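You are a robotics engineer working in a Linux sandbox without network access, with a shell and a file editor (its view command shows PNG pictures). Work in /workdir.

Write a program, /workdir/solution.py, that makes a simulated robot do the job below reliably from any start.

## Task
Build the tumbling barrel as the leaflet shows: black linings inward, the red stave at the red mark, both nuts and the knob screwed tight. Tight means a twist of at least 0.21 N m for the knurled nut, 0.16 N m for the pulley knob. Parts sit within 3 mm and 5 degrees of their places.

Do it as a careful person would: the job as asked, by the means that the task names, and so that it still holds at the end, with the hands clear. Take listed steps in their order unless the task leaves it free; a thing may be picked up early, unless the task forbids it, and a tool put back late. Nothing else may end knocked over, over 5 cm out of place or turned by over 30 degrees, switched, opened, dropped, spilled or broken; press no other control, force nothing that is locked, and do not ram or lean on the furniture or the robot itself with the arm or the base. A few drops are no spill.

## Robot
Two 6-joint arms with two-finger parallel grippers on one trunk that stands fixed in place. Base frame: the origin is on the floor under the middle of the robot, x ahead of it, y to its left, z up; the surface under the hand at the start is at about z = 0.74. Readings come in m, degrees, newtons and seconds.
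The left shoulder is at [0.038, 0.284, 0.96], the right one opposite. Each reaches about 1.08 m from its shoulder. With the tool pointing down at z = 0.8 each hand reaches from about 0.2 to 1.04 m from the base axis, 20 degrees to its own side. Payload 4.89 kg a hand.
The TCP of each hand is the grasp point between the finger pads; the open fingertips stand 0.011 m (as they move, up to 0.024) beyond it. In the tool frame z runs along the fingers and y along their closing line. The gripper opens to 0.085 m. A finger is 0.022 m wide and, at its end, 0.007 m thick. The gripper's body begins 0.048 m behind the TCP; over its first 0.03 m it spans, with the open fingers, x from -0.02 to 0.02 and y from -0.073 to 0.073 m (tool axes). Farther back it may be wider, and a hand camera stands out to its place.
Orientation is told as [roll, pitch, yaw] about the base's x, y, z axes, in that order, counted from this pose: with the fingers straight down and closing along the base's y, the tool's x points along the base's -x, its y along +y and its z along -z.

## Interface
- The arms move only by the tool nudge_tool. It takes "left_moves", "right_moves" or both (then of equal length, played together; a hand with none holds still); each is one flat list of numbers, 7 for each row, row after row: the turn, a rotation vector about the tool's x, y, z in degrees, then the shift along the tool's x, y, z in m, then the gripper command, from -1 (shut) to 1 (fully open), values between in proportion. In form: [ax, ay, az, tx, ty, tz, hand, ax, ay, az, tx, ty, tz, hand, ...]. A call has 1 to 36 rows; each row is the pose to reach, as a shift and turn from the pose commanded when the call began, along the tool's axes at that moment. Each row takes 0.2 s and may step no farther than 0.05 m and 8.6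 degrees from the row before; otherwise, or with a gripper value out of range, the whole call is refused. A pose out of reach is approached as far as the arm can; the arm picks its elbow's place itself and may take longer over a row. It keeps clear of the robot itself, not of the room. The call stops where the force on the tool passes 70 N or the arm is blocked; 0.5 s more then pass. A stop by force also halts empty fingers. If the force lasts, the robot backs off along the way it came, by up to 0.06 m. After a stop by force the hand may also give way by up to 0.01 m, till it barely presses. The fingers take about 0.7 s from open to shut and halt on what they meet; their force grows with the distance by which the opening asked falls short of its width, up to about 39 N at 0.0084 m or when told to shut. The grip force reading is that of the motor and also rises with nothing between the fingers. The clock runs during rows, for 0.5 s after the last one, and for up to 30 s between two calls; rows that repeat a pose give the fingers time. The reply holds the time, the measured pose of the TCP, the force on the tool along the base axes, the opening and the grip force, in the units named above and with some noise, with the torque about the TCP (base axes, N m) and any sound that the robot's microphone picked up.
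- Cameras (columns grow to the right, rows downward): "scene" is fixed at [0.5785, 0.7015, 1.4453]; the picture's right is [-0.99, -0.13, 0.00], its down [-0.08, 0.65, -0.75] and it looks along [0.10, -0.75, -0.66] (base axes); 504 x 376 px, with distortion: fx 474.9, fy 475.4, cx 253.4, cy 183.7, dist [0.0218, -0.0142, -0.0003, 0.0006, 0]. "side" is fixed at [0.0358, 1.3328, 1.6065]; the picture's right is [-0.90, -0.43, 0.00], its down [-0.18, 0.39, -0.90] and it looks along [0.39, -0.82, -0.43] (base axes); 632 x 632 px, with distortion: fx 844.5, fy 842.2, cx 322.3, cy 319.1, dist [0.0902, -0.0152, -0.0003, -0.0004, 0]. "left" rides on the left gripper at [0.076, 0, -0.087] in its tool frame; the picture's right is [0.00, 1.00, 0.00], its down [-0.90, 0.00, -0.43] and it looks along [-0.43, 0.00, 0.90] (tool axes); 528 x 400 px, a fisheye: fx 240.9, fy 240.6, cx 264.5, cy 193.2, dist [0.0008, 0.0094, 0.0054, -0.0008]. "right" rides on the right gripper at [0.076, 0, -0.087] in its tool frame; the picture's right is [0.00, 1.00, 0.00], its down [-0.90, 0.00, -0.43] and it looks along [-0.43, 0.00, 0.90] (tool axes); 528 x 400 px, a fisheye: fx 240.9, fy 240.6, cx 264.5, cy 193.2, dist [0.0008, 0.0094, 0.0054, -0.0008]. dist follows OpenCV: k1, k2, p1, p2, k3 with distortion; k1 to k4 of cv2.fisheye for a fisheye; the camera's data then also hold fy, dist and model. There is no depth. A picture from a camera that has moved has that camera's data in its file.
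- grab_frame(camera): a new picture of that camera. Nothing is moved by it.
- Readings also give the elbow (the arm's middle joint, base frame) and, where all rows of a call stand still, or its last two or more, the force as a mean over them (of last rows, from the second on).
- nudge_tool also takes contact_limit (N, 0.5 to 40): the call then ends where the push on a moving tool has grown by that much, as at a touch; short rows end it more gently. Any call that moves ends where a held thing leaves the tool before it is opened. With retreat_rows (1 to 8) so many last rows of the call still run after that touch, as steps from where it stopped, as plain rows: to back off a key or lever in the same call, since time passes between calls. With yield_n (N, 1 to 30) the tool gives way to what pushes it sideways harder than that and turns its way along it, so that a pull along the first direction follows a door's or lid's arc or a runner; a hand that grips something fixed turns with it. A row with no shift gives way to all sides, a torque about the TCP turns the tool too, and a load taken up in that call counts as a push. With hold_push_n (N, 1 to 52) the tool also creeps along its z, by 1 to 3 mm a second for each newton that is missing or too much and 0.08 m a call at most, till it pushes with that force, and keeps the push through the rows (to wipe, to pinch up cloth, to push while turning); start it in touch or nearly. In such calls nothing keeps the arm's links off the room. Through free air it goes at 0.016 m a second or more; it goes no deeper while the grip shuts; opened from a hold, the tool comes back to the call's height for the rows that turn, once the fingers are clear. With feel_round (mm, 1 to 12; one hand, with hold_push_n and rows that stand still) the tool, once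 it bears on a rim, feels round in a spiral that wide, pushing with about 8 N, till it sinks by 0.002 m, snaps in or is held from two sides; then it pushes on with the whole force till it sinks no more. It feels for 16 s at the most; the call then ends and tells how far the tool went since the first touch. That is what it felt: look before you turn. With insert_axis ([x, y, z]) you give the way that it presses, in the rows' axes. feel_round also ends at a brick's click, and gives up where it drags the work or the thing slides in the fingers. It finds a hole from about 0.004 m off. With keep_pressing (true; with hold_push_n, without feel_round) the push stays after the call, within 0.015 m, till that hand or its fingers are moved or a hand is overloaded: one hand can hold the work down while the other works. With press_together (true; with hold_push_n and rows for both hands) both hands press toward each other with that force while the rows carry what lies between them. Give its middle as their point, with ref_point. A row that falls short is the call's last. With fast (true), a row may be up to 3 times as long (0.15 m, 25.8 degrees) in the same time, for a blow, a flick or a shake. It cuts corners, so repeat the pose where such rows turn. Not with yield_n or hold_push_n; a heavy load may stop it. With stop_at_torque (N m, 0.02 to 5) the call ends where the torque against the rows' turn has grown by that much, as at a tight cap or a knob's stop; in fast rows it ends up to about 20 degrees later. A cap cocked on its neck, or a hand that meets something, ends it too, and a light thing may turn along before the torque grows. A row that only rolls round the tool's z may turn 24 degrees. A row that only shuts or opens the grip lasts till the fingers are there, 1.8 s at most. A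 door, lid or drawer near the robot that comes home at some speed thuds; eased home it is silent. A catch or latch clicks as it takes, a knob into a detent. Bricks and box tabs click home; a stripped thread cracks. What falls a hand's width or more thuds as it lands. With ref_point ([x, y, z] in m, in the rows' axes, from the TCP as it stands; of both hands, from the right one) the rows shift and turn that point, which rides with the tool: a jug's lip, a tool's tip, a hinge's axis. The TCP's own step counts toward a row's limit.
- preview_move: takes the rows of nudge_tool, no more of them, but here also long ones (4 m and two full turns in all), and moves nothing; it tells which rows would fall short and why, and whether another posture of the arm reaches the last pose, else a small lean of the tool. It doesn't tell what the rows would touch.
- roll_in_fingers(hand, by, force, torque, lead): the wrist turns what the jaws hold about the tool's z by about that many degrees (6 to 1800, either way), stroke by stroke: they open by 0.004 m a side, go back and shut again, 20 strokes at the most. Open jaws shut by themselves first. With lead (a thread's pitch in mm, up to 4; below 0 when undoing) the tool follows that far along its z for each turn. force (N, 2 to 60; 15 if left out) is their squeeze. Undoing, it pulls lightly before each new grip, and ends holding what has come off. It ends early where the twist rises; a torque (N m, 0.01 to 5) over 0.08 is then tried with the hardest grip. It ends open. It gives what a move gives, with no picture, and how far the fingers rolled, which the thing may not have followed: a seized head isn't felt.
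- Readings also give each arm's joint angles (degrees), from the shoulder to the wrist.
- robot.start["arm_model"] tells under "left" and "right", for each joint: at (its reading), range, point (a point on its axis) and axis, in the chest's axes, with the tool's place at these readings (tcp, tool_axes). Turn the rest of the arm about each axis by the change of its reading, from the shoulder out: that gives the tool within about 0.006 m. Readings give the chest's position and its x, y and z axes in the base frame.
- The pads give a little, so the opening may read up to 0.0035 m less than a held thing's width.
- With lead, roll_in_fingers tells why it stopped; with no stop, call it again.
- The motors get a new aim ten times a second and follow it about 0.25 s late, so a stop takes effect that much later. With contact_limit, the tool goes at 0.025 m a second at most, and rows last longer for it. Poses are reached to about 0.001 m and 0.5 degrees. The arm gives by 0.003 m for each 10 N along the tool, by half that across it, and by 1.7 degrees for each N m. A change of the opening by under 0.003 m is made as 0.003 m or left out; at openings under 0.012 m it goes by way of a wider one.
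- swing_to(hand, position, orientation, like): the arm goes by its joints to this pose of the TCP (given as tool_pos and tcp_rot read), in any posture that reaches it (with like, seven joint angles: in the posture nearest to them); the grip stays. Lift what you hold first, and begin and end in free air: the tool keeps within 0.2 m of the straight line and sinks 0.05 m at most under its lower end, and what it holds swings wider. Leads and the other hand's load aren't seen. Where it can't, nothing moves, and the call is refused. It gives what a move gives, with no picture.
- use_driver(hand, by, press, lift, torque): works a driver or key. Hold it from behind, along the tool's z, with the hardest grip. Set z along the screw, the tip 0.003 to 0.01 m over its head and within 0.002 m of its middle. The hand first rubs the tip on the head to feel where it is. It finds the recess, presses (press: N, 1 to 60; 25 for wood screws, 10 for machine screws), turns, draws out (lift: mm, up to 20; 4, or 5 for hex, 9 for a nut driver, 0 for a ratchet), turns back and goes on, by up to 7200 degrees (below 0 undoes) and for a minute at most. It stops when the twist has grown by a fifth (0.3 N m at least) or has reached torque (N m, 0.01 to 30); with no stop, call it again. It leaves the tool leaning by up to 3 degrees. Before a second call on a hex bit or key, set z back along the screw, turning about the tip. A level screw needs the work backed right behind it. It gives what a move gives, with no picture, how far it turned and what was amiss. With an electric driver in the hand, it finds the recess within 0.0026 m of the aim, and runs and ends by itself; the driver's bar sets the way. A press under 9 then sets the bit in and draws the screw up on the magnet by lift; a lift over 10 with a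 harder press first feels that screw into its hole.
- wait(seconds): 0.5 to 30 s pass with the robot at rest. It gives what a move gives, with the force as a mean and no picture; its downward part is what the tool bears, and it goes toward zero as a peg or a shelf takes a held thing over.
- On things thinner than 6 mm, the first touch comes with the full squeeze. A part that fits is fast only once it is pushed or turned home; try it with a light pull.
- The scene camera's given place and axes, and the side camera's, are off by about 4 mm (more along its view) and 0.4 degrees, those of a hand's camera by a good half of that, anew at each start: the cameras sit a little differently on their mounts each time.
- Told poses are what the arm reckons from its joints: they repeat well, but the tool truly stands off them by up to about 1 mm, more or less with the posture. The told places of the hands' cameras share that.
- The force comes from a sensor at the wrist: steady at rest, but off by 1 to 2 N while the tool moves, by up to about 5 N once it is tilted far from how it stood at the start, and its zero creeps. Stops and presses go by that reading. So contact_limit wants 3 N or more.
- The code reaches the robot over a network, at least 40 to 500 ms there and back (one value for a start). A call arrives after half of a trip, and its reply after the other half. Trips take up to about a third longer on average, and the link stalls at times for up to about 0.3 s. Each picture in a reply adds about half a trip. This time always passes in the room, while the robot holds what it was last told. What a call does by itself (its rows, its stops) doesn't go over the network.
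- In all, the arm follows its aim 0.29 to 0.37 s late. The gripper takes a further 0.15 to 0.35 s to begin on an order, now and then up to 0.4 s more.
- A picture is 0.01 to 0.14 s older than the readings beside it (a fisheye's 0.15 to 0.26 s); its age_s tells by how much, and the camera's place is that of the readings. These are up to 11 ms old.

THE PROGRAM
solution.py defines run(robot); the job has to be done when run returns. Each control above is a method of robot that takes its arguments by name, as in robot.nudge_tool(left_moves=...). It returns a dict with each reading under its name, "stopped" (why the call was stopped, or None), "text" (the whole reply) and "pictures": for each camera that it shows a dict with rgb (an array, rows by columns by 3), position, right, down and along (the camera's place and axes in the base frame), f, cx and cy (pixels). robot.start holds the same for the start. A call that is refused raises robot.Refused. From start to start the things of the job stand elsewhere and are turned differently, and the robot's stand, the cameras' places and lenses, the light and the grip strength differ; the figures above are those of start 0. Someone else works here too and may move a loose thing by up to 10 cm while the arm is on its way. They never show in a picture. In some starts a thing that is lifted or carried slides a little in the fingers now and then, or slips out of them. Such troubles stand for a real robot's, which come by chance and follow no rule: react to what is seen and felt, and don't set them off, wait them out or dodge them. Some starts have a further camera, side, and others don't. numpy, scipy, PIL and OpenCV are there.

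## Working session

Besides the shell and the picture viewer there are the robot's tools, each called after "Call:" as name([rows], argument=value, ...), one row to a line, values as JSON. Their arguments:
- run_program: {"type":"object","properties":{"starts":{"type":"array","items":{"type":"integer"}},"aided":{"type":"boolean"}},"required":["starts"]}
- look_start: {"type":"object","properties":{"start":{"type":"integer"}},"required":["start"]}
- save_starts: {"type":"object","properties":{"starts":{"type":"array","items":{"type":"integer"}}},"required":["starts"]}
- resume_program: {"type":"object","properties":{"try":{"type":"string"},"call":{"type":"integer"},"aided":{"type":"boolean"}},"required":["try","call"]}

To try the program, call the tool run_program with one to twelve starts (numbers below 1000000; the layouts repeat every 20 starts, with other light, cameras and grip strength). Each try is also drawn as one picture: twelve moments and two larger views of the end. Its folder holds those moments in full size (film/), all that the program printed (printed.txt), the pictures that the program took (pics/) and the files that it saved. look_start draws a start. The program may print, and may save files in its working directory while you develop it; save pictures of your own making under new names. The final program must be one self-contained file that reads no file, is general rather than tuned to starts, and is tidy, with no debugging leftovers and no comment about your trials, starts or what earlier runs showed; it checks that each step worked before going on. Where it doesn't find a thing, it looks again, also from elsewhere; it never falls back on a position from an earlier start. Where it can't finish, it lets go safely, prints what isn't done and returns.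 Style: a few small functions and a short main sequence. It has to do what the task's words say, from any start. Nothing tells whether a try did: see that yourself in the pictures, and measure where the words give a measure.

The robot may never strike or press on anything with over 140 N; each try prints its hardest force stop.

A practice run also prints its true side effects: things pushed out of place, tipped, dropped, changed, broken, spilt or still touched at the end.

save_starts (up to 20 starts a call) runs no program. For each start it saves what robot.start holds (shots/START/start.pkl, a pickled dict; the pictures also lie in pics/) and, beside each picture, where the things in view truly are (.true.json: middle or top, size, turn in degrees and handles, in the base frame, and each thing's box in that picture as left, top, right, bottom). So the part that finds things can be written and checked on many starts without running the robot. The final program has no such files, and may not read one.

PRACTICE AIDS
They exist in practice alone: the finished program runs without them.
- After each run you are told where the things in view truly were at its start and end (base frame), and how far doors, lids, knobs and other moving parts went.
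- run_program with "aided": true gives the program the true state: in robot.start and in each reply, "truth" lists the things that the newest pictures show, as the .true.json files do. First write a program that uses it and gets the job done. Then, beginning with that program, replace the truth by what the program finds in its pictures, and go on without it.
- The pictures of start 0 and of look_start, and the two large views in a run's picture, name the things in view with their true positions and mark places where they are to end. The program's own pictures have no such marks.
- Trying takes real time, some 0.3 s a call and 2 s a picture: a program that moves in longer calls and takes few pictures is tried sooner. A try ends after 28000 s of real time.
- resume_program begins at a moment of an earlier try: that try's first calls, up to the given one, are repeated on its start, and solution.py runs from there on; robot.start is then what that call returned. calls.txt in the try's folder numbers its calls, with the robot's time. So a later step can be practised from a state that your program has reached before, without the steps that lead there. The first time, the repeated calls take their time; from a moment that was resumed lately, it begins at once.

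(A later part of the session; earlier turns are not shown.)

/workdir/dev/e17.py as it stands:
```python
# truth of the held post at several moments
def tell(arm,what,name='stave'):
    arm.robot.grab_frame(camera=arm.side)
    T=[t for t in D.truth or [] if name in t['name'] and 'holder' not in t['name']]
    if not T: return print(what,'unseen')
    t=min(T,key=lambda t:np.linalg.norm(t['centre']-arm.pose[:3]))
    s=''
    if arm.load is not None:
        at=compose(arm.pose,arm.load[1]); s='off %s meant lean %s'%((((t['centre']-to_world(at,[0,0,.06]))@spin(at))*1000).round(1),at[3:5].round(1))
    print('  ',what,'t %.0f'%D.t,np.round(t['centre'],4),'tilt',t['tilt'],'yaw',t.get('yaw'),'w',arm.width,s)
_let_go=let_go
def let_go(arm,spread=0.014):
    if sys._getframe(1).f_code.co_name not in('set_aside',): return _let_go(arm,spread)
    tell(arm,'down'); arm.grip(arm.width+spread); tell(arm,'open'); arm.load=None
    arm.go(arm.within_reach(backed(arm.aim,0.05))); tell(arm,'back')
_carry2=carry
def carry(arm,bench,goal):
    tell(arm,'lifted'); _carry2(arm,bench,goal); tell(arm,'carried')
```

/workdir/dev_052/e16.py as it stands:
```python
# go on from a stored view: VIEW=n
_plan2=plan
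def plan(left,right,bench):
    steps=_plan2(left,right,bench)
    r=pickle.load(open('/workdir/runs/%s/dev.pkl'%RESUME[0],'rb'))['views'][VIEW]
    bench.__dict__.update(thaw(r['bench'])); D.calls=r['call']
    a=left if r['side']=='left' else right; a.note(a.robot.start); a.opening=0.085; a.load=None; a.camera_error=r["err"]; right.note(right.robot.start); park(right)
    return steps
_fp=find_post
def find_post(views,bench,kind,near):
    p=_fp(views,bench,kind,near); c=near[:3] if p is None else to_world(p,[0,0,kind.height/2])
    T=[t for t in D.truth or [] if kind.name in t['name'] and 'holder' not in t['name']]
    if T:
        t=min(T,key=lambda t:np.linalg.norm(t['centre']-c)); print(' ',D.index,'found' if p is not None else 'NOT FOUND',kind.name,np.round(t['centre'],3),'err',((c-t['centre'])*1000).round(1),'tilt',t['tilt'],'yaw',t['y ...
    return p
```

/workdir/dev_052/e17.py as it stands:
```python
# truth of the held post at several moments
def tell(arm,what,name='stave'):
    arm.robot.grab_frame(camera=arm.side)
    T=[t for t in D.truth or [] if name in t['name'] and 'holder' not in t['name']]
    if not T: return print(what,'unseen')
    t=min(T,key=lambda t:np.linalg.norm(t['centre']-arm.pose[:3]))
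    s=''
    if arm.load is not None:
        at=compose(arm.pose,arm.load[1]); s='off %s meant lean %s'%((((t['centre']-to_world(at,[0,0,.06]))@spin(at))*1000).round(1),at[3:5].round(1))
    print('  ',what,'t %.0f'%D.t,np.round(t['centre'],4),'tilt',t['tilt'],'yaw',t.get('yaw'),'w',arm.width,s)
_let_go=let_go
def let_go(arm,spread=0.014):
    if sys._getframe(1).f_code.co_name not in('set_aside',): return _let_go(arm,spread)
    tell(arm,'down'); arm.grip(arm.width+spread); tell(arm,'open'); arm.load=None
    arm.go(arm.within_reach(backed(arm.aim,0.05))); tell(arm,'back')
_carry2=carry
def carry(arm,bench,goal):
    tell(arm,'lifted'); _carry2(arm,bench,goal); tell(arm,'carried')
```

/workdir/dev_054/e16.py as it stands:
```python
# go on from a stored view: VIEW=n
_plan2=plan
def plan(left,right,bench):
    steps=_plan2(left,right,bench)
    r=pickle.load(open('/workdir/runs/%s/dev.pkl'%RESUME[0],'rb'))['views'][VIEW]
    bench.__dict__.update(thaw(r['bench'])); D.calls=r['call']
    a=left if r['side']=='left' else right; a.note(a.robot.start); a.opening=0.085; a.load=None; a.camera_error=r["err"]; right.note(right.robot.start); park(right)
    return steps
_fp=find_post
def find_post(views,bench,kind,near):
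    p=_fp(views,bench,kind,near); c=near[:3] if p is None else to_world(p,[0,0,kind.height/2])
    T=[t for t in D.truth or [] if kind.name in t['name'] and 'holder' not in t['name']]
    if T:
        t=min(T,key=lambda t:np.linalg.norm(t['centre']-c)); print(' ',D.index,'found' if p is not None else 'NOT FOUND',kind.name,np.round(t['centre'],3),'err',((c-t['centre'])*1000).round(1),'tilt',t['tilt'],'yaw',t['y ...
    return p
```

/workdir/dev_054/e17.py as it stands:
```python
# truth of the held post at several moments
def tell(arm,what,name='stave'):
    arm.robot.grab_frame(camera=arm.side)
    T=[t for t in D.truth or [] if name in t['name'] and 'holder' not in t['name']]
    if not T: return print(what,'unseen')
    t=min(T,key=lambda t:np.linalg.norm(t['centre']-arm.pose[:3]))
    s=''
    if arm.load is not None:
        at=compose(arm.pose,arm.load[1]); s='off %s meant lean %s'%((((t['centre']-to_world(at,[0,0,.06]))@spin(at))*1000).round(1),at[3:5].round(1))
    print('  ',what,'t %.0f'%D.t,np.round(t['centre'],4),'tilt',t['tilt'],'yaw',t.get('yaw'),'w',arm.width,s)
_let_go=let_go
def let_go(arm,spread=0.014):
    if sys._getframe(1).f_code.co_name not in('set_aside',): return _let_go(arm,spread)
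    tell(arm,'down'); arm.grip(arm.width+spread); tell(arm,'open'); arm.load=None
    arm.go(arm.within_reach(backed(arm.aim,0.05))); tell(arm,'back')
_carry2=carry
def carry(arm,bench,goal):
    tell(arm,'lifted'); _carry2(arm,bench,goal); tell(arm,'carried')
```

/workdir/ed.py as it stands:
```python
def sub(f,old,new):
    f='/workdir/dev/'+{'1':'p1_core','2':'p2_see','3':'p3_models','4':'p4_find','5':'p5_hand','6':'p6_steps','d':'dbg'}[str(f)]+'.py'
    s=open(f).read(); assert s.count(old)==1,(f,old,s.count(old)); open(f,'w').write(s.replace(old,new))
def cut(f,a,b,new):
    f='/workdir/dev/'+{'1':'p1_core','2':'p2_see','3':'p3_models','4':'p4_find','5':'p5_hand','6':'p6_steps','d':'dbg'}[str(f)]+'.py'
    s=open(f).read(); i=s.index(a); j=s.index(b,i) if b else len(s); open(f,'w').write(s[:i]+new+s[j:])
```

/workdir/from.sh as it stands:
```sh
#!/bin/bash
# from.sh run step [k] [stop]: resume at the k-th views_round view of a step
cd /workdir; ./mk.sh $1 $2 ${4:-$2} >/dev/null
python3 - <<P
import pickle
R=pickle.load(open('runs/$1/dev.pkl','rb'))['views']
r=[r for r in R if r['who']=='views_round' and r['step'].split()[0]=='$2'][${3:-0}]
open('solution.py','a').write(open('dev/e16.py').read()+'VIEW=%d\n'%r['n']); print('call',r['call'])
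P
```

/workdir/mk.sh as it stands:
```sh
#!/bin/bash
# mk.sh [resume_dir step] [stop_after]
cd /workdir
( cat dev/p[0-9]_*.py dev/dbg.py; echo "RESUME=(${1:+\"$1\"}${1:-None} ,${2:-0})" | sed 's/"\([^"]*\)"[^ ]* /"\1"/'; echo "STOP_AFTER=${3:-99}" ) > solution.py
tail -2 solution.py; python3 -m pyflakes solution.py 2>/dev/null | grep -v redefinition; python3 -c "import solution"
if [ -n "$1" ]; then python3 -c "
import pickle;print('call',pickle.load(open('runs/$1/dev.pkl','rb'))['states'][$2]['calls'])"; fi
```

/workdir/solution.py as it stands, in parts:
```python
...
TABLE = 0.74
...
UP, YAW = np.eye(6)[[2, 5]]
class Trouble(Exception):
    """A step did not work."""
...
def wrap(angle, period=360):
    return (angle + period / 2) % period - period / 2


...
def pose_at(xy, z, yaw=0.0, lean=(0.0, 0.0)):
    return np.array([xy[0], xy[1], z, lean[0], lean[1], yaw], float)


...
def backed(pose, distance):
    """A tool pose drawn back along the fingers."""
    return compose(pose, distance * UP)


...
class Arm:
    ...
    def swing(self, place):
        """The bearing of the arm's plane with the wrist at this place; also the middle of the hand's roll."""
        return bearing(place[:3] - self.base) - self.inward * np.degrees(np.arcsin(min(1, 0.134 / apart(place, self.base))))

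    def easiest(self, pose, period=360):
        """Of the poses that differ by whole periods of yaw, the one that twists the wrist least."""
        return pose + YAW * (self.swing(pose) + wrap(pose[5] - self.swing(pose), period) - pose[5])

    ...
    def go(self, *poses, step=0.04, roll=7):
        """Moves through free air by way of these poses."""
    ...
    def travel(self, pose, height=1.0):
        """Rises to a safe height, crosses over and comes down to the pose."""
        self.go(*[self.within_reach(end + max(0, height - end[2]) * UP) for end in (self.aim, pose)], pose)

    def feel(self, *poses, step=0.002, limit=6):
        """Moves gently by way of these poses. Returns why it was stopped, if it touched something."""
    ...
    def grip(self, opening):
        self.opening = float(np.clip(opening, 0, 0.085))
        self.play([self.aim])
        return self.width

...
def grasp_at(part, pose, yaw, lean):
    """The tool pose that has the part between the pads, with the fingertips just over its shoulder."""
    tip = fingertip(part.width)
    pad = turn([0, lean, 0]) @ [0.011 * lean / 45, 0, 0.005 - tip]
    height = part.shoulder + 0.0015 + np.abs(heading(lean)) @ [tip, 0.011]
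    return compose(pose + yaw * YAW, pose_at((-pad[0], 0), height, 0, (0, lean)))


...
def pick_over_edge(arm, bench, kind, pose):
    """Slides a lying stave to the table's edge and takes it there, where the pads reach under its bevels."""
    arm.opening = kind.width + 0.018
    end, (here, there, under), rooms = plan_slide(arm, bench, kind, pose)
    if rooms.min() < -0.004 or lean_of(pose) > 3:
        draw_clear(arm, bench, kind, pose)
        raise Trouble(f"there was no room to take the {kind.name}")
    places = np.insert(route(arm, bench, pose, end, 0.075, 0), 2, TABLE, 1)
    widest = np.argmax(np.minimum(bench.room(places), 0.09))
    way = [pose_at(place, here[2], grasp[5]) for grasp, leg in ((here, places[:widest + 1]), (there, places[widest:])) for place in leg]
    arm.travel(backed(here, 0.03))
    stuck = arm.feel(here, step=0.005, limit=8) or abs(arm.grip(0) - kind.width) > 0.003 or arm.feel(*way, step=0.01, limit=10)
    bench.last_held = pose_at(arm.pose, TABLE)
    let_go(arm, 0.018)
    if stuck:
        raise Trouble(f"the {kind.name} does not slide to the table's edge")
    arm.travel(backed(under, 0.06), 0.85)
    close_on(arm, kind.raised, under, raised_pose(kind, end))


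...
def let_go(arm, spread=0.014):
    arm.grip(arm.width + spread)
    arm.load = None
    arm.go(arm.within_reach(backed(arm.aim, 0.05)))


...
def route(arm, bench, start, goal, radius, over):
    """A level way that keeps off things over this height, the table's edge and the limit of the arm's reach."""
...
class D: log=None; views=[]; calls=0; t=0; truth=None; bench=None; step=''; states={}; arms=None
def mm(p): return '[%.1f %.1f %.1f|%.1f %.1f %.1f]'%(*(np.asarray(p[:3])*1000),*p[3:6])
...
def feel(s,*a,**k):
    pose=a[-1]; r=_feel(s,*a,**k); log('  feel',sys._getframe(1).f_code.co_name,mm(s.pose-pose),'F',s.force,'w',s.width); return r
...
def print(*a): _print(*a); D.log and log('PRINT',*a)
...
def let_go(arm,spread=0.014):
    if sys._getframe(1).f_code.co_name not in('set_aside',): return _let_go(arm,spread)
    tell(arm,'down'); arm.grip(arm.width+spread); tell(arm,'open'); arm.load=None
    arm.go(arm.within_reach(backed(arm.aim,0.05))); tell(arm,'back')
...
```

Call:
resume_program(try="054_start54", call=507, aided=true)

```text
start 54: the program ran to its end; ended at 1250 s after 83 calls; force stops 0; side effects: none; picture: runs/058_start54/film.png
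truly, at the start (base frame, m): barrel foot middle [0.796, -0.078, 0.824], turned -93.0 degrees; barrel stave middle [0.752, 0.233, 0.806], turned 91.0 degrees; barrel stave middle [0.802, 0.234, 0.806], turned 91.0 degrees; barrel stave middle [0.852, 0.236, 0.806], turned 91.0 degrees; barrel stave middle [0.902, 0.237, 0.806], turned 91.0 degrees; red hatch stave middle [0.755, 0.153, 0.806], turned 91.0 degrees; barrel stave middle [0.805, 0.154, 0.806], turned 91.0 degrees; barrel stave middle [0.854, 0.156, 0.806], turned 91.0 degrees; barrel stave middle [0.904, 0.157, 0.806], turned 91.0 degrees; lifter bar middle [0.786, 0.299, 0.8], turned -89.0 degrees; lifter bar middle [0.866, 0.301, 0.8], turned -89.0 degrees; barrel top plate middle [0.835, -0.317, 0.776], turned -7.0 degrees; nylon spacer middle [0.687, -0.224, 0.744], turned 72.0 degrees; nylon spacer middle [0.598, -0.068, 0.744], turned -76.0 degrees; belt pulley middle [0.616, -0.536, 0.748], turned 4.0 degrees; knurled nut middle [0.643, -0.31, 0.746], turned 146.0 degrees
truly, at the end (base frame, m): barrel foot middle [0.721, -0.03, 0.824], turned -97.0 degrees; barrel stave middle [0.776, -0.061, 0.812], turned -120.0 degrees; barrel stave middle [0.753, 0.024, 0.812], turned -29.0 degrees; barrel stave middle [0.704, 0.03, 0.812], turned 16.0 degrees; barrel stave middle [0.902, 0.237, 0.806], turned 91.0 degrees; red hatch stave middle [0.66, -0.047, 0.812], turned 106.0 degrees; barrel stave middle [0.691, -0.085, 0.812], turned 151.0 degrees; barrel stave middle [0.738, -0.091, 0.812], turned -164.0 degrees; barrel stave middle [0.785, -0.013, 0.812], turned -74.0 degrees; lifter bar middle [0.724, 0.0, 0.806], turned -97.0 degrees; lifter bar middle [0.718, -0.06, 0.806], turned -97.0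 degrees; barrel top plate middle [0.835, -0.317, 0.776], turned -7.0 degrees; nylon spacer middle [0.687, -0.224, 0.744], turned 72.0 degrees; nylon spacer middle [0.598, -0.128, 0.744], turned -77.0 degrees; belt pulley middle [0.616, -0.536, 0.748], turned 4.0 degrees; knurled nut middle [0.643, -0.31, 0.746], turned 146.0 degrees
  11 found stave [0.586 0.168 0.745] err [-0.9 -0.3  0. ] tilt 90 yaw -105.0
   lifted t 1149 [0.562 0.16  0.77 ] tilt 90 yaw -90.0 w 0.0553 off [-0.1 -0.7  1.8] meant lean [ 0.6 90. ]
   carried t 1156 [0.64  0.15  0.827] tilt 0 yaw -105.0 w 0.0553 off [-0.2 -0.1  1.9] meant lean [-0.1 -0.2]
   down t 1165 [0.639 0.15  0.8  ] tilt 0 yaw -105.0 w 0.0553 off [-0.3  0.1  1.4] meant lean [ 0.  -0.2]
   open t 1167 [0.639 0.149 0.8  ] tilt 0 yaw -105.0 w 0.07 off [-0.1 -0.8  1.4] meant lean [ 0.  -0.2]
   back t 1169 [0.639 0.149 0.8  ] tilt 0 yaw -105.0 w 0.07 
  11 found stave [0.639 0.149 0.8  ] err [-0.5  1.1  0. ] tilt 0 yaw -105.0
dev stop
calls 590 t 1250.1 views 13
```

```bash
cd /workdir && grep -v "fit find_post\|fit laid_flat\| look " runs/058_start54/log.txt | cut -c1-220 | head -50; ./from.sh 054_start54 11 4; cat dev/e17.py >> solution.py
```

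```text
508 1073 STEP 11 a stave
530 1113   find_post -> [527.0 182.9 745.0|22.7 87.1 -194.6]
530 1113 PRINT   11 found stave [0.586 0.168 0.745] err [-0.9 -0.3  0. ] tilt 90 yaw -105.0
530 1113   top_grasp [632.5 155.3 745.0|22.7 87.1 75.4] room -1000.0
530 1113   plan_slide [560.5 160.0 740.0|0.0 0.0 0.0] [585.1 167.7 761.5|0.0 -0.0 -14.6] [560.5 160.0 761.5|0.0 0.0 -0.0] [529.3 160.0 756.4|0.0 45.0 -0.0] [62. 62. 36. 83.]
532 1129   feel pick_over_edge [1.3 0.4 0.4|-0.0 -0.1 -0.3] F [-0.5  1.3  0.8] w 0.0721
533 1131   grip 0.0525 F [-1.1  1.2  3.2] 28.1
534 1134   feel pick_over_edge [2.5 0.7 2.9|0.2 -0.6 -0.1] F [1.4 3.3 7.8] w 0.0504
539 1145   feel close_on [1.3 0.4 0.5|0.3 -0.1 -0.3] F [-1.8  2.2  2.7] w 0.0683
540 1147   grip 0.0553 F [-2.6  2.1  3.7] 28.8
541 1149   pick_over_edge -> None
541 1149   free_spot -> [0.6393 0.15   0.74  ]
542 1149 PRINT    lifted t 1149 [0.562 0.16  0.77 ] tilt 90 yaw -90.0 w 0.0553 off [-0.1 -0.7  1.8] meant lean [ 0.6 90. ]
544 1156 PRINT    carried t 1156 [0.64  0.15  0.827] tilt 0 yaw -105.0 w 0.0553 off [-0.2 -0.1  1.9] meant lean [-0.1 -0.2]
548 1165   feel set_aside [0.1 -0.2 4.6|-0.1 -0.2 -0.2] F [ 2.1 -0.1  0.1] w 0.0553
549 1165 PRINT    down t 1165 [0.639 0.15  0.8  ] tilt 0 yaw -105.0 w 0.0553 off [-0.3  0.1  1.4] meant lean [ 0.  -0.2]
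551 1167 PRINT    open t 1167 [0.639 0.149 0.8  ] tilt 0 yaw -105.0 w 0.07 off [-0.1 -0.8  1.4] meant lean [ 0.  -0.2]
553 1169 PRINT    back t 1169 [0.639 0.149 0.8  ] tilt 0 yaw -105.0 w 0.07 
553 1169   set_aside -> None
568 1198   find_post -> [638.5 150.1 740.0|0.0 0.0 164.2]
568 1198 PRINT   11 found stave [0.639 0.149 0.8  ] err [-0.5  1.1  0. ] tilt 0 yaw -105.0
568 1198   top_grasp [638.5 150.1 849.0|0.0 0.0 -105.8] room 62.6
572 1217   feel close_on [0.0 -0.2 0.2|0.0 0.0 -0.2] F [-0.3  0.9  1.2] w 0.0262
573 1219   grip 0.0101 F [-0.2  1.   1.4] 28.4
575 1222   feel carry_post [-0.2 0.0 -0.1|-0.1 0.0 -0.2] F [-0.8  0.4  0. ] w 0.0101
578 1229   feel carry_post [0.0 -0.3 -0.4|0.1 0.2 -0.4] F [-1.   0.6  0. ] w 0.0101
583 1236   feel carry_post [-0.4 0.2 0.0|-0.1 0.1 0.4] F [-0.5  1.3  0.1] w 0.0101
585 1238   fit barrel_has_moved m1.00 d [-0.1 0.7 0.0|0.0 0.0 0.6] 
586 1241   feel set_post [-0.3 0.3 -0.5|-0.1 0.1 0.4] F [-0.2  1.4  0. ] w 0.0101
588 1247   feel press_home [-0.1 0.2 4.1|-0.1 0.1 0.3] F [-0.2  1.   1.4] w 0.0101
590 1250 PRINT dev stop
590 1250 PRINT calls 590 t 1250.1 views 13
call 351
```

Call:
resume_program(try="054_start54", call=351, aided=true)

```text
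start 54: the program ran to its end; ended at 881 s after 68 calls; force stops 0; side effects: none; picture: runs/059_start54/film.png
truly, at the start (base frame, m): barrel foot middle [0.796, -0.078, 0.824], turned -93.0 degrees; barrel stave middle [0.752, 0.233, 0.806], turned 91.0 degrees; barrel stave middle [0.802, 0.234, 0.806], turned 91.0 degrees; barrel stave middle [0.852, 0.236, 0.806], turned 91.0 degrees; barrel stave middle [0.902, 0.237, 0.806], turned 91.0 degrees; red hatch stave middle [0.755, 0.153, 0.806], turned 91.0 degrees; barrel stave middle [0.805, 0.154, 0.806], turned 91.0 degrees; barrel stave middle [0.854, 0.156, 0.806], turned 91.0 degrees; barrel stave middle [0.904, 0.157, 0.806], turned 91.0 degrees; lifter bar middle [0.786, 0.299, 0.8], turned -89.0 degrees; lifter bar middle [0.866, 0.301, 0.8], turned -89.0 degrees; barrel top plate middle [0.835, -0.317, 0.776], turned -7.0 degrees; nylon spacer middle [0.687, -0.224, 0.744], turned 72.0 degrees; nylon spacer middle [0.598, -0.068, 0.744], turned -76.0 degrees; belt pulley middle [0.616, -0.536, 0.748], turned 4.0 degrees; knurled nut middle [0.643, -0.31, 0.746], turned 146.0 degrees
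truly, at the end (base frame, m): barrel foot middle [0.713, -0.02, 0.824], turned -93.0 degrees; barrel stave middle [0.77, -0.047, 0.812], turned -116.0 degrees; barrel stave middle [0.74, 0.037, 0.812], turned -26.0 degrees; barrel stave middle [0.692, 0.039, 0.812], turned 20.0 degrees; barrel stave middle [0.902, 0.237, 0.806], turned 91.0 degrees; red hatch stave middle [0.654, -0.041, 0.812], turned 110.0 degrees; barrel stave middle [0.687, -0.078, 0.812], turned 155.0 degrees; barrel stave middle [0.734, -0.079, 0.812], turned -160.0 degrees; barrel stave middle [0.772, 0.002, 0.812], turned -70.0 degrees; lifter bar middle [0.715, 0.01, 0.806], turned -93.0 degrees; lifter bar middle [0.712, -0.05, 0.806], turned -93.0 degrees; barrel top plate middle [0.835, -0.317, 0.776], turned -7.0 degrees; nylon spacer middle [0.687, -0.224, 0.744], turned 72.0 degrees; nylon spacer middle [0.598, -0.128, 0.744], turned -77.0 degrees; belt pulley middle [0.616, -0.536, 0.748], turned 4.0 degrees; knurled nut middle [0.643, -0.31, 0.746], turned 146.0 degrees
  11 found stave [0.706 0.099 0.794] err [ 0.2 -0.  -0.1] tilt 29 yaw 24.0
   lifted t 788 [0.706 0.1   0.819] tilt 30 yaw 25.0 w 0.0553 off [-0.8 -0.7 -0.2] meant lean [27.5 12.8]
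   carried t 796 [0.639 0.165 0.825] tilt 1 yaw 77.0 w 0.0553 off [-1.2  0.5 -0.2] meant lean [0.1 0.1]
   down t 802 [0.639 0.165 0.8  ] tilt 1 yaw 77.0 w 0.0553 off [-1.1  0.2 -0.7] meant lean [ 0.1 -0. ]
   open t 804 [0.639 0.164 0.8  ] tilt 0 yaw 77.0 w 0.0696 off [-0.7 -0.7 -0.7] meant lean [ 0.1 -0. ]
   back t 806 [0.639 0.164 0.8  ] tilt 0 yaw 77.0 w 0.0696 
  11 found stave [0.639 0.164 0.8  ] err [-0.   0.6  0. ] tilt 0 yaw 77.0
dev stop
calls 419 t 881.1 views 13
```

```bash
cd /workdir && python3 - <<'E'
from ed import *
sub(5,'''    stuck = arm.feel(here, step=0.005, limit=8) or abs(arm.grip(0) - kind.width) > 0.003 or arm.feel(*way, step=0.01, limit=10)
    bench.last_held = pose_at(arm.pose, TABLE)
    let_go(arm, 0.018)
''','''    if arm.feel(here, step=0.005, limit=8):
        raise Trouble(f"something is in the way to the {kind.name}")
    arm.grip(kind.width - 0.003)
    stuck = arm.feel(*way, step=0.01, limit=20)
    bench.last_held = pose_at(arm.pose, TABLE)
    let_go(arm, 0.02)
''')
E
cat > dev/e22.py <<'E'
# slide the lying stave to test places, then back to the edge
def truth_of(arm):
    arm.robot.grab_frame(camera=arm.side)
    T=[t for t in D.truth if 'stave' in t['name'] and 'holder' not in t['name'] and t['tilt']>60]
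    return pose_at(T[0]['centre'],TABLE,T[0]['yaw']+90) if T else None
_poe=pick_over_edge; _co=close_on
class Stop(Exception): pass
def pick_over_edge(arm,bench,kind,pose):
    global close_on
    def no(*a): raise Stop
    for x,y,yaw in PLACES:
        end=pose_at((x,y),TABLE,yaw); arm.opening=.072
        side=0 if abs(wrap(yaw-arm.swing(end)))<150 else None
        for leg in ([end] if side==0 else [pose_at((x,y),TABLE,np.sign(yaw)*100),end]):
            s=0 if abs(wrap(leg[5]-arm.swing(leg)))<150 else 180
            a,b=[arm.easiest(grasp_at(kind,p,s,0)) for p in (pose,leg)]
            arm.opening=.072; arm.travel(backed(a,.03),.85); arm.feel(a); arm.grip(.051)
            pl=route(arm,bench,pose,leg,.075,0); arm.go(*[pose_at(p,a[2],a[5]) for p in pl],b,step=.01); let_go(arm,.02)
            arm.go(arm.aim+.06*UP); pose=truth_of(arm)
        print('test from',mm(pose),'meant',mm(end))
        close_on=no
        try: _poe(arm,bench,kind,pose)
        except Stop: pass
        except Trouble as e: print('  trouble',e)
        close_on=_co
        arm.go(arm.aim+.05*UP); pose=truth_of(arm); print('  at',mm(pose),'meant',mm(bench.last_held))
    _poe(arm,bench,kind,pose)
E
./from.sh 054_start54 11 24; cat dev/e22.py >> solution.py; echo 'PLACES=[(.64,.3,90),(.66,.42,178),(.65,.15,-120),(.85,.42,45),(.64,.2,-176),(.92,.02,10)]' >> solution.py
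```

```text
call 507
```

Call:
resume_program(try="054_start54", call=507, aided=true)

```text
start 54: the program ran to its end; ended at 2080 s after 451 calls; force stops 0; side effects: none; picture: runs/060_start54/film.png
truly, at the start (base frame, m): barrel foot middle [0.796, -0.078, 0.824], turned -93.0 degrees; barrel stave middle [0.752, 0.233, 0.806], turned 91.0 degrees; barrel stave middle [0.802, 0.234, 0.806], turned 91.0 degrees; barrel stave middle [0.852, 0.236, 0.806], turned 91.0 degrees; barrel stave middle [0.902, 0.237, 0.806], turned 91.0 degrees; red hatch stave middle [0.755, 0.153, 0.806], turned 91.0 degrees; barrel stave middle [0.805, 0.154, 0.806], turned 91.0 degrees; barrel stave middle [0.854, 0.156, 0.806], turned 91.0 degrees; barrel stave middle [0.904, 0.157, 0.806], turned 91.0 degrees; lifter bar middle [0.786, 0.299, 0.8], turned -89.0 degrees; lifter bar middle [0.866, 0.301, 0.8], turned -89.0 degrees; barrel top plate middle [0.835, -0.317, 0.776], turned -7.0 degrees; nylon spacer middle [0.687, -0.224, 0.744], turned 72.0 degrees; nylon spacer middle [0.598, -0.068, 0.744], turned -76.0 degrees; belt pulley middle [0.616, -0.536, 0.748], turned 4.0 degrees; knurled nut middle [0.643, -0.31, 0.746], turned 146.0 degrees
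truly, at the end (base frame, m): barrel foot middle [0.721, -0.03, 0.824], turned -97.0 degrees; barrel stave middle [0.776, -0.061, 0.812], turned -120.0 degrees; barrel stave middle [0.753, 0.024, 0.812], turned -29.0 degrees; barrel stave middle [0.668, 0.365, 0.745], turned 83.0 degrees; barrel stave middle [0.902, 0.237, 0.806], turned 91.0 degrees; red hatch stave middle [0.66, -0.047, 0.812], turned 106.0 degrees; barrel stave middle [0.691, -0.085, 0.812], turned 151.0 degrees; barrel stave middle [0.738, -0.091, 0.812], turned -164.0 degrees; barrel stave middle [0.785, -0.013, 0.812], turned -74.0 degrees; lifter bar middle [0.724, 0.0, 0.806], turned -97.0 degrees; lifter bar middle [0.718, -0.06, 0.806], turned -97.0 degrees; barrel top plate middle [0.835, -0.317, 0.776], turned -7.0 degrees; nylon spacer middle [0.687, -0.224, 0.744], turned 72.0 degrees; nylon spacer middle [0.598, -0.128, 0.744], turned -77.0 degrees; belt pulley middle [0.616, -0.536, 0.748], turned 4.0 degrees; knurled nut middle [0.643, -0.31, 0.746], turned 146.0 degrees
  11 found stave [0.586 0.168 0.745] err [-1.  -0.3  0. ] tilt 90 yaw -105.0
Trouble with a stave: stopped in row 20 (left hand): the held thing left the tool; the commanded pose is now the measured one.
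  11 found stave [0.636 0.269 0.745] err [-1.1  1.   0. ] tilt 90 yaw -105.0
Trouble with a stave: the stave has slipped out of the fingers.
  11 found stave [0.635 0.27  0.745] err [-0.5  0.1  0. ] tilt 90 yaw -104.0
test from [641.0 300.0 740.0|0.0 0.0 89.0] meant [640.0 300.0 740.0|0.0 0.0 90.0]
  at [562.0 240.0 740.0|0.0 0.0 0.0] meant [560.7 240.1 740.0|0.0 0.0 0.0]
test from [663.0 419.0 740.0|0.0 0.0 177.0] meant [660.0 420.0 740.0|0.0 0.0 178.0]
  trouble there was no room to take the stave
  at [680.0 372.0 740.0|0.0 0.0 171.0] meant [576.2 182.1 740.0|0.0 0.0 0.0]
Trouble with a stave: the left arm cannot reach [   0.65     0.15     0.761    0.       0.    -120.   ].
  11 found stave [0.68  0.371 0.745] err [-1.6  0.7  3.3] tilt 90 yaw 81.0
Trouble with a stave: there was no room to take the stave.
  11 found stave [0.72  0.382 0.745] err [-0.   0.4  0. ] tilt 90 yaw 81.0
Trouble with a stave: the left arm cannot reach [ 0.64   0.3    0.761  0.     0.    90.   ].
  11 found stave [0.72  0.382 0.745] err [-0.3  0.6  0. ] tilt 90 yaw 81.0
Trouble with a stave: there was no room to take the stave.
  11 found stave [0.667 0.369 0.745] err [-0.8 -0.2  0. ] tilt 90 yaw 81.0
Trouble with a stave: the left arm cannot reach [ 0.64   0.3    0.761  0.     0.    90.   ].
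  11 found stave [0.667 0.369 0.745] err [-0.3  0.6  0. ] tilt 90 yaw 82.0
Trouble with a stave: the stave has slipped out of the fingers.
  11 found stave [0.667 0.368 0.745] err [-0.6 -0.1  0. ] tilt 90 yaw 82.0
Trouble with a stave: the left arm cannot reach [ 0.64   0.3    0.761  0.     0.    90.   ].
  11 found stave [0.667 0.367 0.745] err [-0.1 -0.1  0. ] tilt 90 yaw 83.0
Trouble with a stave: the stave has slipped out of the fingers.
Not done: a stave, a stave, clearing the left hand, the top plate, the spacer, the spacer, the nut, the nut, tightening the nut, tightening the nut, tightening the nut, tightening the nut, tightening the nut, the pulley, the knob, tightening the knob, tightening the knob, clearing the right hand.
calls 958 t 2080.0 views 86
```

```bash
cd /workdir && grep "plan_slide\|feel pick_over\|STOP\|grip \|PRINT" runs/060_start54/log.txt | cut -c1-240 | head -40
```

```text
530 1113 PRINT   11 found stave [0.586 0.168 0.745] err [-1.  -0.3  0. ] tilt 90 yaw -105.0
532 1132   feel pick_over_edge [0.6 -0.7 -0.3|-0.1 -0.1 0.3] F [-0.4  0.3  1. ] w 0.0721
534 1138    STOP stopped in row 20 (left hand): the held thing left the tool; the commanded pose is now the measured one
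534 1138 PRINT Trouble with a stave: stopped in row 20 (left hand): the held thing left the tool; the commanded pose is now the measured one.
571 1207 PRINT   11 found stave [0.636 0.269 0.745] err [-1.1  1.   0. ] tilt 90 yaw -105.0
575 1225   grip 0.0528 F [-1.2  2.1  2.8] 29.0
576 1226    STOP stopped in row 3 (left hand): the held thing left the tool; the commanded pose is now the measured one
576 1226 PRINT Trouble with a stave: the stave has slipped out of the fingers.
606 1286 PRINT   11 found stave [0.635 0.27  0.745] err [-0.5  0.1  0. ] tilt 90 yaw -104.0
608 1301   feel pick_over_edge [0.1 -0.2 0.6|-0.1 0.1 0.0] F [-0.2  0.7  1. ] w 0.0721
614 1312 PRINT test from [641.0 300.0 740.0|0.0 0.0 89.0] meant [640.0 300.0 740.0|0.0 0.0 90.0]
614 1312   plan_slide [560.5 240.0 740.0|0.0 0.0 0.0] [641.0 300.0 761.5|0.0 0.0 89.0] [560.5 240.0 761.5|0.0 0.0 0.0] [529.3 240.0 756.4|0.0 45.0 -0.0] [ 22.  62.  20. 107.]
616 1319   feel pick_over_edge [0.2 -0.3 0.2|0.0 0.0 0.0] F [-0.4  0.2  0.6] w 0.0728
618 1329   feel pick_over_edge [0.2 0.1 0.8|0.2 -0.2 0.0] F [0.6 1.4 3.6] w 0.0522
623 1336 PRINT   at [562.0 240.0 740.0|0.0 0.0 0.0] meant [560.7 240.1 740.0|0.0 0.0 0.0]
625 1344   feel pick_over_edge [0.2 -0.4 0.4|-0.1 0.0 -0.1] F [-0.5 -0.3  0.9] w 0.0728
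634 1375   feel pick_over_edge [0.6 0.0 0.8|-0.2 -0.0 -0.1] F [-0.5  0.4  0.4] w 0.0721
640 1386 PRINT test from [663.0 419.0 740.0|0.0 0.0 177.0] meant [660.0 420.0 740.0|0.0 0.0 178.0]
640 1386   plan_slide [560.5 240.0 740.0|0.0 0.0 0.0] [663.0 419.0 761.5|0.0 0.0 177.0] [560.5 240.0 761.5|0.0 0.0 0.0] [529.3 240.0 756.4|0.0 45.0 -0.0] [-40.  62.  20. 107.]
643 1404 PRINT   trouble there was no room to take the stave
645 1405 PRINT   at [680.0 372.0 740.0|0.0 0.0 171.0] meant [576.2 182.1 740.0|0.0 0.0 0.0]
648 1420   feel pick_over_edge [-0.9 -1.0 -5.3|-0.8 0.2 -0.2] F [-0.9 -0.2  1.8] w 0.0724
649 1422 PRINT Trouble with a stave: the left arm cannot reach [   0.65     0.15     0.761    0.       0.    -120.   ].
685 1494 PRINT   11 found stave [0.68  0.371 0.745] err [-1.6  0.7  3.3] tilt 90 yaw 81.0
689 1521 PRINT Trouble with a stave: there was no room to take the stave.
733 1597 PRINT   11 found stave [0.72  0.382 0.745] err [-0.   0.4  0. ] tilt 90 yaw 81.0
735 1609   feel pick_over_edge [1.2 0.5 -0.7|-0.1 -0.4 -0.0] F [ 0.3 -0.1  0.8] w 0.0724
736 1611 PRINT Trouble with a stave: the left arm cannot reach [ 0.64   0.3    0.761  0.     0.    90.   ].
776 1688 PRINT   11 found stave [0.72  0.382 0.745] err [-0.3  0.6  0. ] tilt 90 yaw 81.0
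780 1714 PRINT Trouble with a stave: there was no room to take the stave.
822 1788 PRINT   11 found stave [0.667 0.369 0.745] err [-0.8 -0.2  0. ] tilt 90 yaw 81.0
824 1799   feel pick_over_edge [1.1 0.8 0.2|0.1 0.2 -0.1] F [-0.1  0.1  1. ] w 0.0721
825 1801 PRINT Trouble with a stave: the left arm cannot reach [ 0.64   0.3    0.761  0.     0.    90.   ].
826 1802    STOP stopped in row 2 (left hand): the held thing left the tool; the commanded pose is now the measured one
859 1869 PRINT   11 found stave [0.667 0.369 0.745] err [-0.3  0.6  0. ] tilt 90 yaw 82.0
863 1886   grip 0.0528 F [0.2 1.  0.9] 28.5
864 1887    STOP stopped in row 3 (left hand): the held thing left the tool; the commanded pose is now the measured one
864 1887 PRINT Trouble with a stave: the stave has slipped out of the fingers.
906 1962 PRINT   11 found stave [0.667 0.368 0.745] err [-0.6 -0.1  0. ] tilt 90 yaw 82.0
908 1973   feel pick_over_edge [-0.6 -0.4 0.3|-0.1 -0.2 -0.2] F [0.1 0.8 1.1] w 0.0721
```

```bash
cd /workdir && python3 - <<'E'
from ed import *
sub(5,"arm.grip(kind.width - 0.003)","arm.grip(kind.width - 0.005)")
sub(5,'''    way = [pose_at(place, here[2], grasp[5]) for grasp, leg in ((here, places[:widest + 1]), (there, places[widest:])) for place in leg]
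''','''    way = [pose_at(place, grasp[2], grasp[5] + arm.swing(place) - arm.swing(grasp))
           for grasp, leg in ((here, places[:widest + 1]), (there, places[widest:])) for place in leg]
''')
s=open('dev/e22.py').read()
s=s.replace("arm.grip(.051)","arm.grip(.049)").replace("pose_at(p,a[2],a[5]) for p in pl]","pose_at(p,a[2],a[5]+arm.swing(np.append(p,0))-arm.swing(a)) for p in pl]")
open('dev/e22.py','w').write(s)
E
./from.sh 054_start54 11 24; cat dev/e22.py >> solution.py; echo 'PLACES=[(.64,.27,90),(.65,.2,178),(.65,.15,-120),(.64,.2,-176),(.63,.25,-160),(.92,.0,10)]' >> solution.py
```

```text
call 507
```

Call:
resume_program(try="054_start54", call=507, aided=true)

```text
start 54: the program ran to its end; ended at 3495 s after 953 calls; force stops 0; side effects: none; picture: runs/061_start54/film.png
truly, at the start (base frame, m): barrel foot middle [0.796, -0.078, 0.824], turned -93.0 degrees; barrel stave middle [0.752, 0.233, 0.806], turned 91.0 degrees; barrel stave middle [0.802, 0.234, 0.806], turned 91.0 degrees; barrel stave middle [0.852, 0.236, 0.806], turned 91.0 degrees; barrel stave middle [0.902, 0.237, 0.806], turned 91.0 degrees; red hatch stave middle [0.755, 0.153, 0.806], turned 91.0 degrees; barrel stave middle [0.805, 0.154, 0.806], turned 91.0 degrees; barrel stave middle [0.854, 0.156, 0.806], turned 91.0 degrees; barrel stave middle [0.904, 0.157, 0.806], turned 91.0 degrees; lifter bar middle [0.786, 0.299, 0.8], turned -89.0 degrees; lifter bar middle [0.866, 0.301, 0.8], turned -89.0 degrees; barrel top plate middle [0.835, -0.317, 0.776], turned -7.0 degrees; nylon spacer middle [0.687, -0.224, 0.744], turned 72.0 degrees; nylon spacer middle [0.598, -0.068, 0.744], turned -76.0 degrees; belt pulley middle [0.616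, -0.536, 0.748], turned 4.0 degrees; knurled nut middle [0.643, -0.31, 0.746], turned 146.0 degrees
truly, at the end (base frame, m): barrel foot middle [0.721, -0.03, 0.824], turned -97.0 degrees; barrel stave middle [0.776, -0.061, 0.812], turned -120.0 degrees; barrel stave middle [0.753, 0.024, 0.812], turned -29.0 degrees; barrel stave middle [0.563, 0.24, 0.745], turned -90.0 degrees; barrel stave middle [0.902, 0.237, 0.806], turned 91.0 degrees; red hatch stave middle [0.66, -0.047, 0.812], turned 106.0 degrees; barrel stave middle [0.691, -0.085, 0.812], turned 151.0 degrees; barrel stave middle [0.738, -0.091, 0.812], turned -164.0 degrees; barrel stave middle [0.785, -0.013, 0.812], turned -74.0 degrees; lifter bar middle [0.724, 0.0, 0.806], turned -97.0 degrees; lifter bar middle [0.718, -0.06, 0.806], turned -97.0 degrees; barrel top plate middle [0.835, -0.317, 0.776], turned -7.0 degrees; nylon spacer middle [0.687, -0.224, 0.744], turned 72.0 degrees; nylon spacer middle [0.598, -0.128, 0.744], turned -77.0 degrees; belt pulley middle [0.616, -0.536, 0.748], turned 4.0 degrees; knurled nut middle [0.643, -0.31, 0.746], turned 146.0 degrees
40.0|0.0 0.0 178.0] meant [650.0 200.0 740.0|0.0 0.0 178.0]
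  at [563.0 160.0 740.0|0.0 0.0 0.0] meant [561.8 160.1 740.0|0.0 0.0 0.0]
test from [651.0 149.0 740.0|0.0 0.0 240.0] meant [650.0 150.0 740.0|0.0 0.0 -120.0]
  trouble the stave does not slide to the table's edge
  at [569.0 140.0 740.0|0.0 0.0 1.0] meant [560.6 140.2 740.0|0.0 0.0 0.0]
test from [641.0 200.0 740.0|0.0 0.0 184.0] meant [640.0 200.0 740.0|0.0 0.0 -176.0]
  at [561.0 199.0 740.0|0.0 0.0 0.0] meant [561.7 199.8 740.0|0.0 0.0 0.0]
test from [631.0 250.0 740.0|0.0 0.0 200.0] meant [630.0 250.0 740.0|0.0 0.0 -160.0]
  at [563.0 240.0 740.0|0.0 0.0 0.0] meant [562.1 240.3 740.0|0.0 0.0 0.0]
Trouble with a stave: the left arm cannot reach [ 0.92   0.     0.761  0.     0.    10.   ].
  11 found stave [0.563 0.24  0.745] err [-0.8 -0.   0. ] tilt 90 yaw -90.0
Trouble with a stave: the stave has slipped out of the fingers.
  11 found stave [0.562 0.24  0.745] err [-1.1 -0.3  0. ] tilt 90 yaw -90.0
test from [641.0 270.0 740.0|0.0 0.0 90.0] meant [640.0 270.0 740.0|0.0 0.0 90.0]
  at [562.0 239.0 740.0|0.0 0.0 0.0] meant [561.1 239.7 740.0|0.0 0.0 0.0]
test from [649.0 199.0 740.0|0.0 0.0 178.0] meant [650.0 200.0 740.0|0.0 0.0 178.0]
  trouble the stave does not slide to the table's edge
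  at [587.0 168.0 740.0|0.0 0.0 1.0] meant [573.2 168.0 740.0|0.0 0.0 0.0]
test from [651.0 150.0 740.0|0.0 0.0 240.0] meant [650.0 150.0 740.0|0.0 0.0 -120.0]
  trouble the stave does not slide to the table's edge
  at [563.0 140.0 740.0|0.0 0.0 0.0] meant [560.2 139.9 740.0|0.0 0.0 0.0]
test from [641.0 200.0 740.0|0.0 0.0 184.0] meant [640.0 200.0 740.0|0.0 0.0 -176.0]
  at [562.0 199.0 740.0|0.0 0.0 0.0] meant [561.6 199.7 740.0|0.0 0.0 0.0]
test from [631.0 250.0 740.0|0.0 0.0 200.0] meant [630.0 250.0 740.0|0.0 0.0 -160.0]
  trouble the stave does not slide to the table's edge
  at [564.0 240.0 740.0|0.0 0.0 0.0] meant [560.6 240.4 740.0|0.0 0.0 0.0]
Trouble with a stave: the left arm cannot reach [ 0.92   0.     0.761  0.     0.    10.   ].
  11 found stave [0.565 0.24  0.745] err [-0.4 -0.2  0. ] tilt 90 yaw -90.0
Trouble with a stave: the stave has slipped out of the fingers.
Not done: a stave, a stave, clearing the left hand, the top plate, the spacer, the spacer, the nut, the nut, tightening the nut, tightening the nut, tightening the nut, tightening the nut, tightening the nut, the pulley, the knob, tightening the knob, tightening the knob, clearing the right hand.
calls 1460 t 3494.7 views 86
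```

```bash
cd /workdir && grep -B2 "does not slide" runs/061_start54/log.txt | grep -v "^--" | cut -c1-170 | head -36; echo; grep "feel pick_over_edge" runs/061_start54/log.txt | grep -v "w 0.07\|w 0.06" | cut -c1-130 | head -30
```

```text
566 1231    STOP stopped in row 22 (left hand): the held thing left the tool; the commanded pose is now the measured one
566 1231   feel pick_over_edge [0.0 0.4 0.0|0.2 0.0 0.1] F [-0.4  0.9  0.9] w 0.0592
568 1234   TROUBLE in pick_over_edge the stave does not slide to the table's edge
568 1234 PRINT   trouble the stave does not slide to the table's edge
637 1435    STOP stopped in row 19 (left hand): the held thing left the tool; the commanded pose is now the measured one
637 1435   feel pick_over_edge [-0.4 -0.1 0.3|0.3 0.0 0.1] F [-0.1  1.3  1.7] w 0.0525
639 1438   TROUBLE in pick_over_edge the stave does not slide to the table's edge
639 1438 PRINT   trouble the stave does not slide to the table's edge
975 2269    STOP stopped in row 13 (left hand): the held thing left the tool; the commanded pose is now the measured one
975 2269   feel pick_over_edge [24.7 10.2 1.0|0.0 -0.4 1.5] F [0.3 0.5 1.8] w 0.0522
977 2272   TROUBLE in pick_over_edge the stave does not slide to the table's edge
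977 2272 PRINT   trouble the stave does not slide to the table's edge
1162 2751    STOP stopped in row 17 (left hand): the held thing left the tool; the commanded pose is now the measured one
1162 2751   feel pick_over_edge [0.1 0.2 0.6|0.0 -0.1 0.0] F [0.6 0.5 0.7] w 0.0588
1164 2754   TROUBLE in pick_over_edge the stave does not slide to the table's edge
1164 2754 PRINT   trouble the stave does not slide to the table's edge
1333 3182    STOP stopped in row 20 (left hand): the held thing left the tool; the commanded pose is now the measured one
1333 3182   feel pick_over_edge [12.7 8.0 1.1|0.1 -0.2 1.0] F [1.2 1.1 3.2] w 0.0522
1335 3185   TROUBLE in pick_over_edge the stave does not slide to the table's edge
1335 3185 PRINT   trouble the stave does not slide to the table's edge
1350 3231    STOP stopped in row 17 (left hand): the held thing left the tool; the commanded pose is now the measured one
1350 3231   feel pick_over_edge [-0.3 -0.1 -0.4|0.1 0.0 0.1] F [1.1 2.4 2.8] w 0.0532
1352 3234   TROUBLE in pick_over_edge the stave does not slide to the table's edge
1352 3234 PRINT   trouble the stave does not slide to the table's edge
1403 3379    STOP stopped in row 19 (left hand): the held thing left the tool; the commanded pose is now the measured one
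1403 3379   feel pick_over_edge [0.1 0.4 0.4|-0.1 -0.2 0.1] F [0.5 0.9 2.5] w 0.0525
1405 3382   TROUBLE in pick_over_edge the stave does not slide to the table's edge
1405 3382 PRINT   trouble the stave does not slide to the table's edge

540 1159   feel pick_over_edge [0.9 0.7 2.6|0.1 -0.4 0.0] F [1.2 0.2 5.6] w 0.0508
566 1231   feel pick_over_edge [0.0 0.4 0.0|0.2 0.0 0.1] F [-0.4  0.9  0.9] w 0.0592
583 1282   feel pick_over_edge [0.8 0.6 3.3|0.1 -0.1 0.1] F [-0.7  3.2  8.1] w 0.0504
610 1360   feel pick_over_edge [1.0 0.0 3.2|-0.1 -0.4 0.2] F [2.8 0.6 7. ] w 0.0504
637 1435   feel pick_over_edge [-0.4 -0.1 0.3|0.3 0.0 0.1] F [-0.1  1.3  1.7] w 0.0525
738 1652   feel pick_over_edge [1.8 0.4 1.9|-0.1 -0.2 0.2] F [2.2 1.2 6.1] w 0.0511
764 1727   feel pick_over_edge [1.6 0.4 2.9|0.2 -0.3 0.2] F [0.3 1.9 8.4] w 0.0508
782 1779   feel pick_over_edge [2.4 0.8 2.8|0.1 -0.2 0.3] F [1.9 3.1 8.4] w 0.0508
809 1857   feel pick_over_edge [1.5 -0.5 3.5|-0.1 -0.4 0.2] F [ 1.2  1.3 10. ] w 0.0504
836 1933   feel pick_over_edge [2.3 0.0 2.8|0.0 -0.4 0.7] F [2.6 0.9 7.8] w 0.0504
930 2144   feel pick_over_edge [1.0 0.1 3.1|0.1 -0.4 -0.2] F [3.2 1.  7.6] w 0.0508
956 2216   feel pick_over_edge [1.6 0.9 3.1|0.1 -0.3 0.1] F [1.7 2.9 8.9] w 0.0504
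975 2269   feel pick_over_edge [24.7 10.2 1.0|0.0 -0.4 1.5] F [0.3 0.5 1.8] w 0.0522
1001 2341   feel pick_over_edge [0.9 -0.4 3.4|-0.3 -0.4 0.2] F [3.1 0.3 7.8] w 0.0504
1028 2417   feel pick_over_edge [1.2 0.2 3.1|0.0 -0.2 0.5] F [3.2 0.1 6.6] w 0.0504
1118 2625   feel pick_over_edge [0.9 -0.6 3.2|0.1 -0.4 0.2] F [1.8 0.6 8.5] w 0.0504
1144 2699   feel pick_over_edge [1.3 0.1 3.5|0.1 -0.3 0.2] F [3.1 0.5 8.4] w 0.0504
1162 2751   feel pick_over_edge [0.1 0.2 0.6|0.0 -0.1 0.0] F [0.6 0.5 0.7] w 0.0588
1188 2824   feel pick_over_edge [1.2 -0.2 2.9|0.0 -0.5 0.5] F [2.5 1.  7.4] w 0.0504
1215 2900   feel pick_over_edge [1.6 0.3 3.1|0.1 -0.3 0.4] F [3.  0.7 7.3] w 0.0504
1307 3110   feel pick_over_edge [0.6 -0.3 2.4|-0.0 -0.2 -0.2] F [3.1 0.4 5.9] w 0.0511
1333 3182   feel pick_over_edge [12.7 8.0 1.1|0.1 -0.2 1.0] F [1.2 1.1 3.2] w 0.0522
1350 3231   feel pick_over_edge [-0.3 -0.1 -0.4|0.1 0.0 0.1] F [1.1 2.4 2.8] w 0.0532
1376 3303   feel pick_over_edge [1.1 -0.3 2.9|0.0 -0.5 0.3] F [4.1 0.9 7.7] w 0.0508
1403 3379   feel pick_over_edge [0.1 0.4 0.4|-0.1 -0.2 0.1] F [0.5 0.9 2.5] w 0.0525
```

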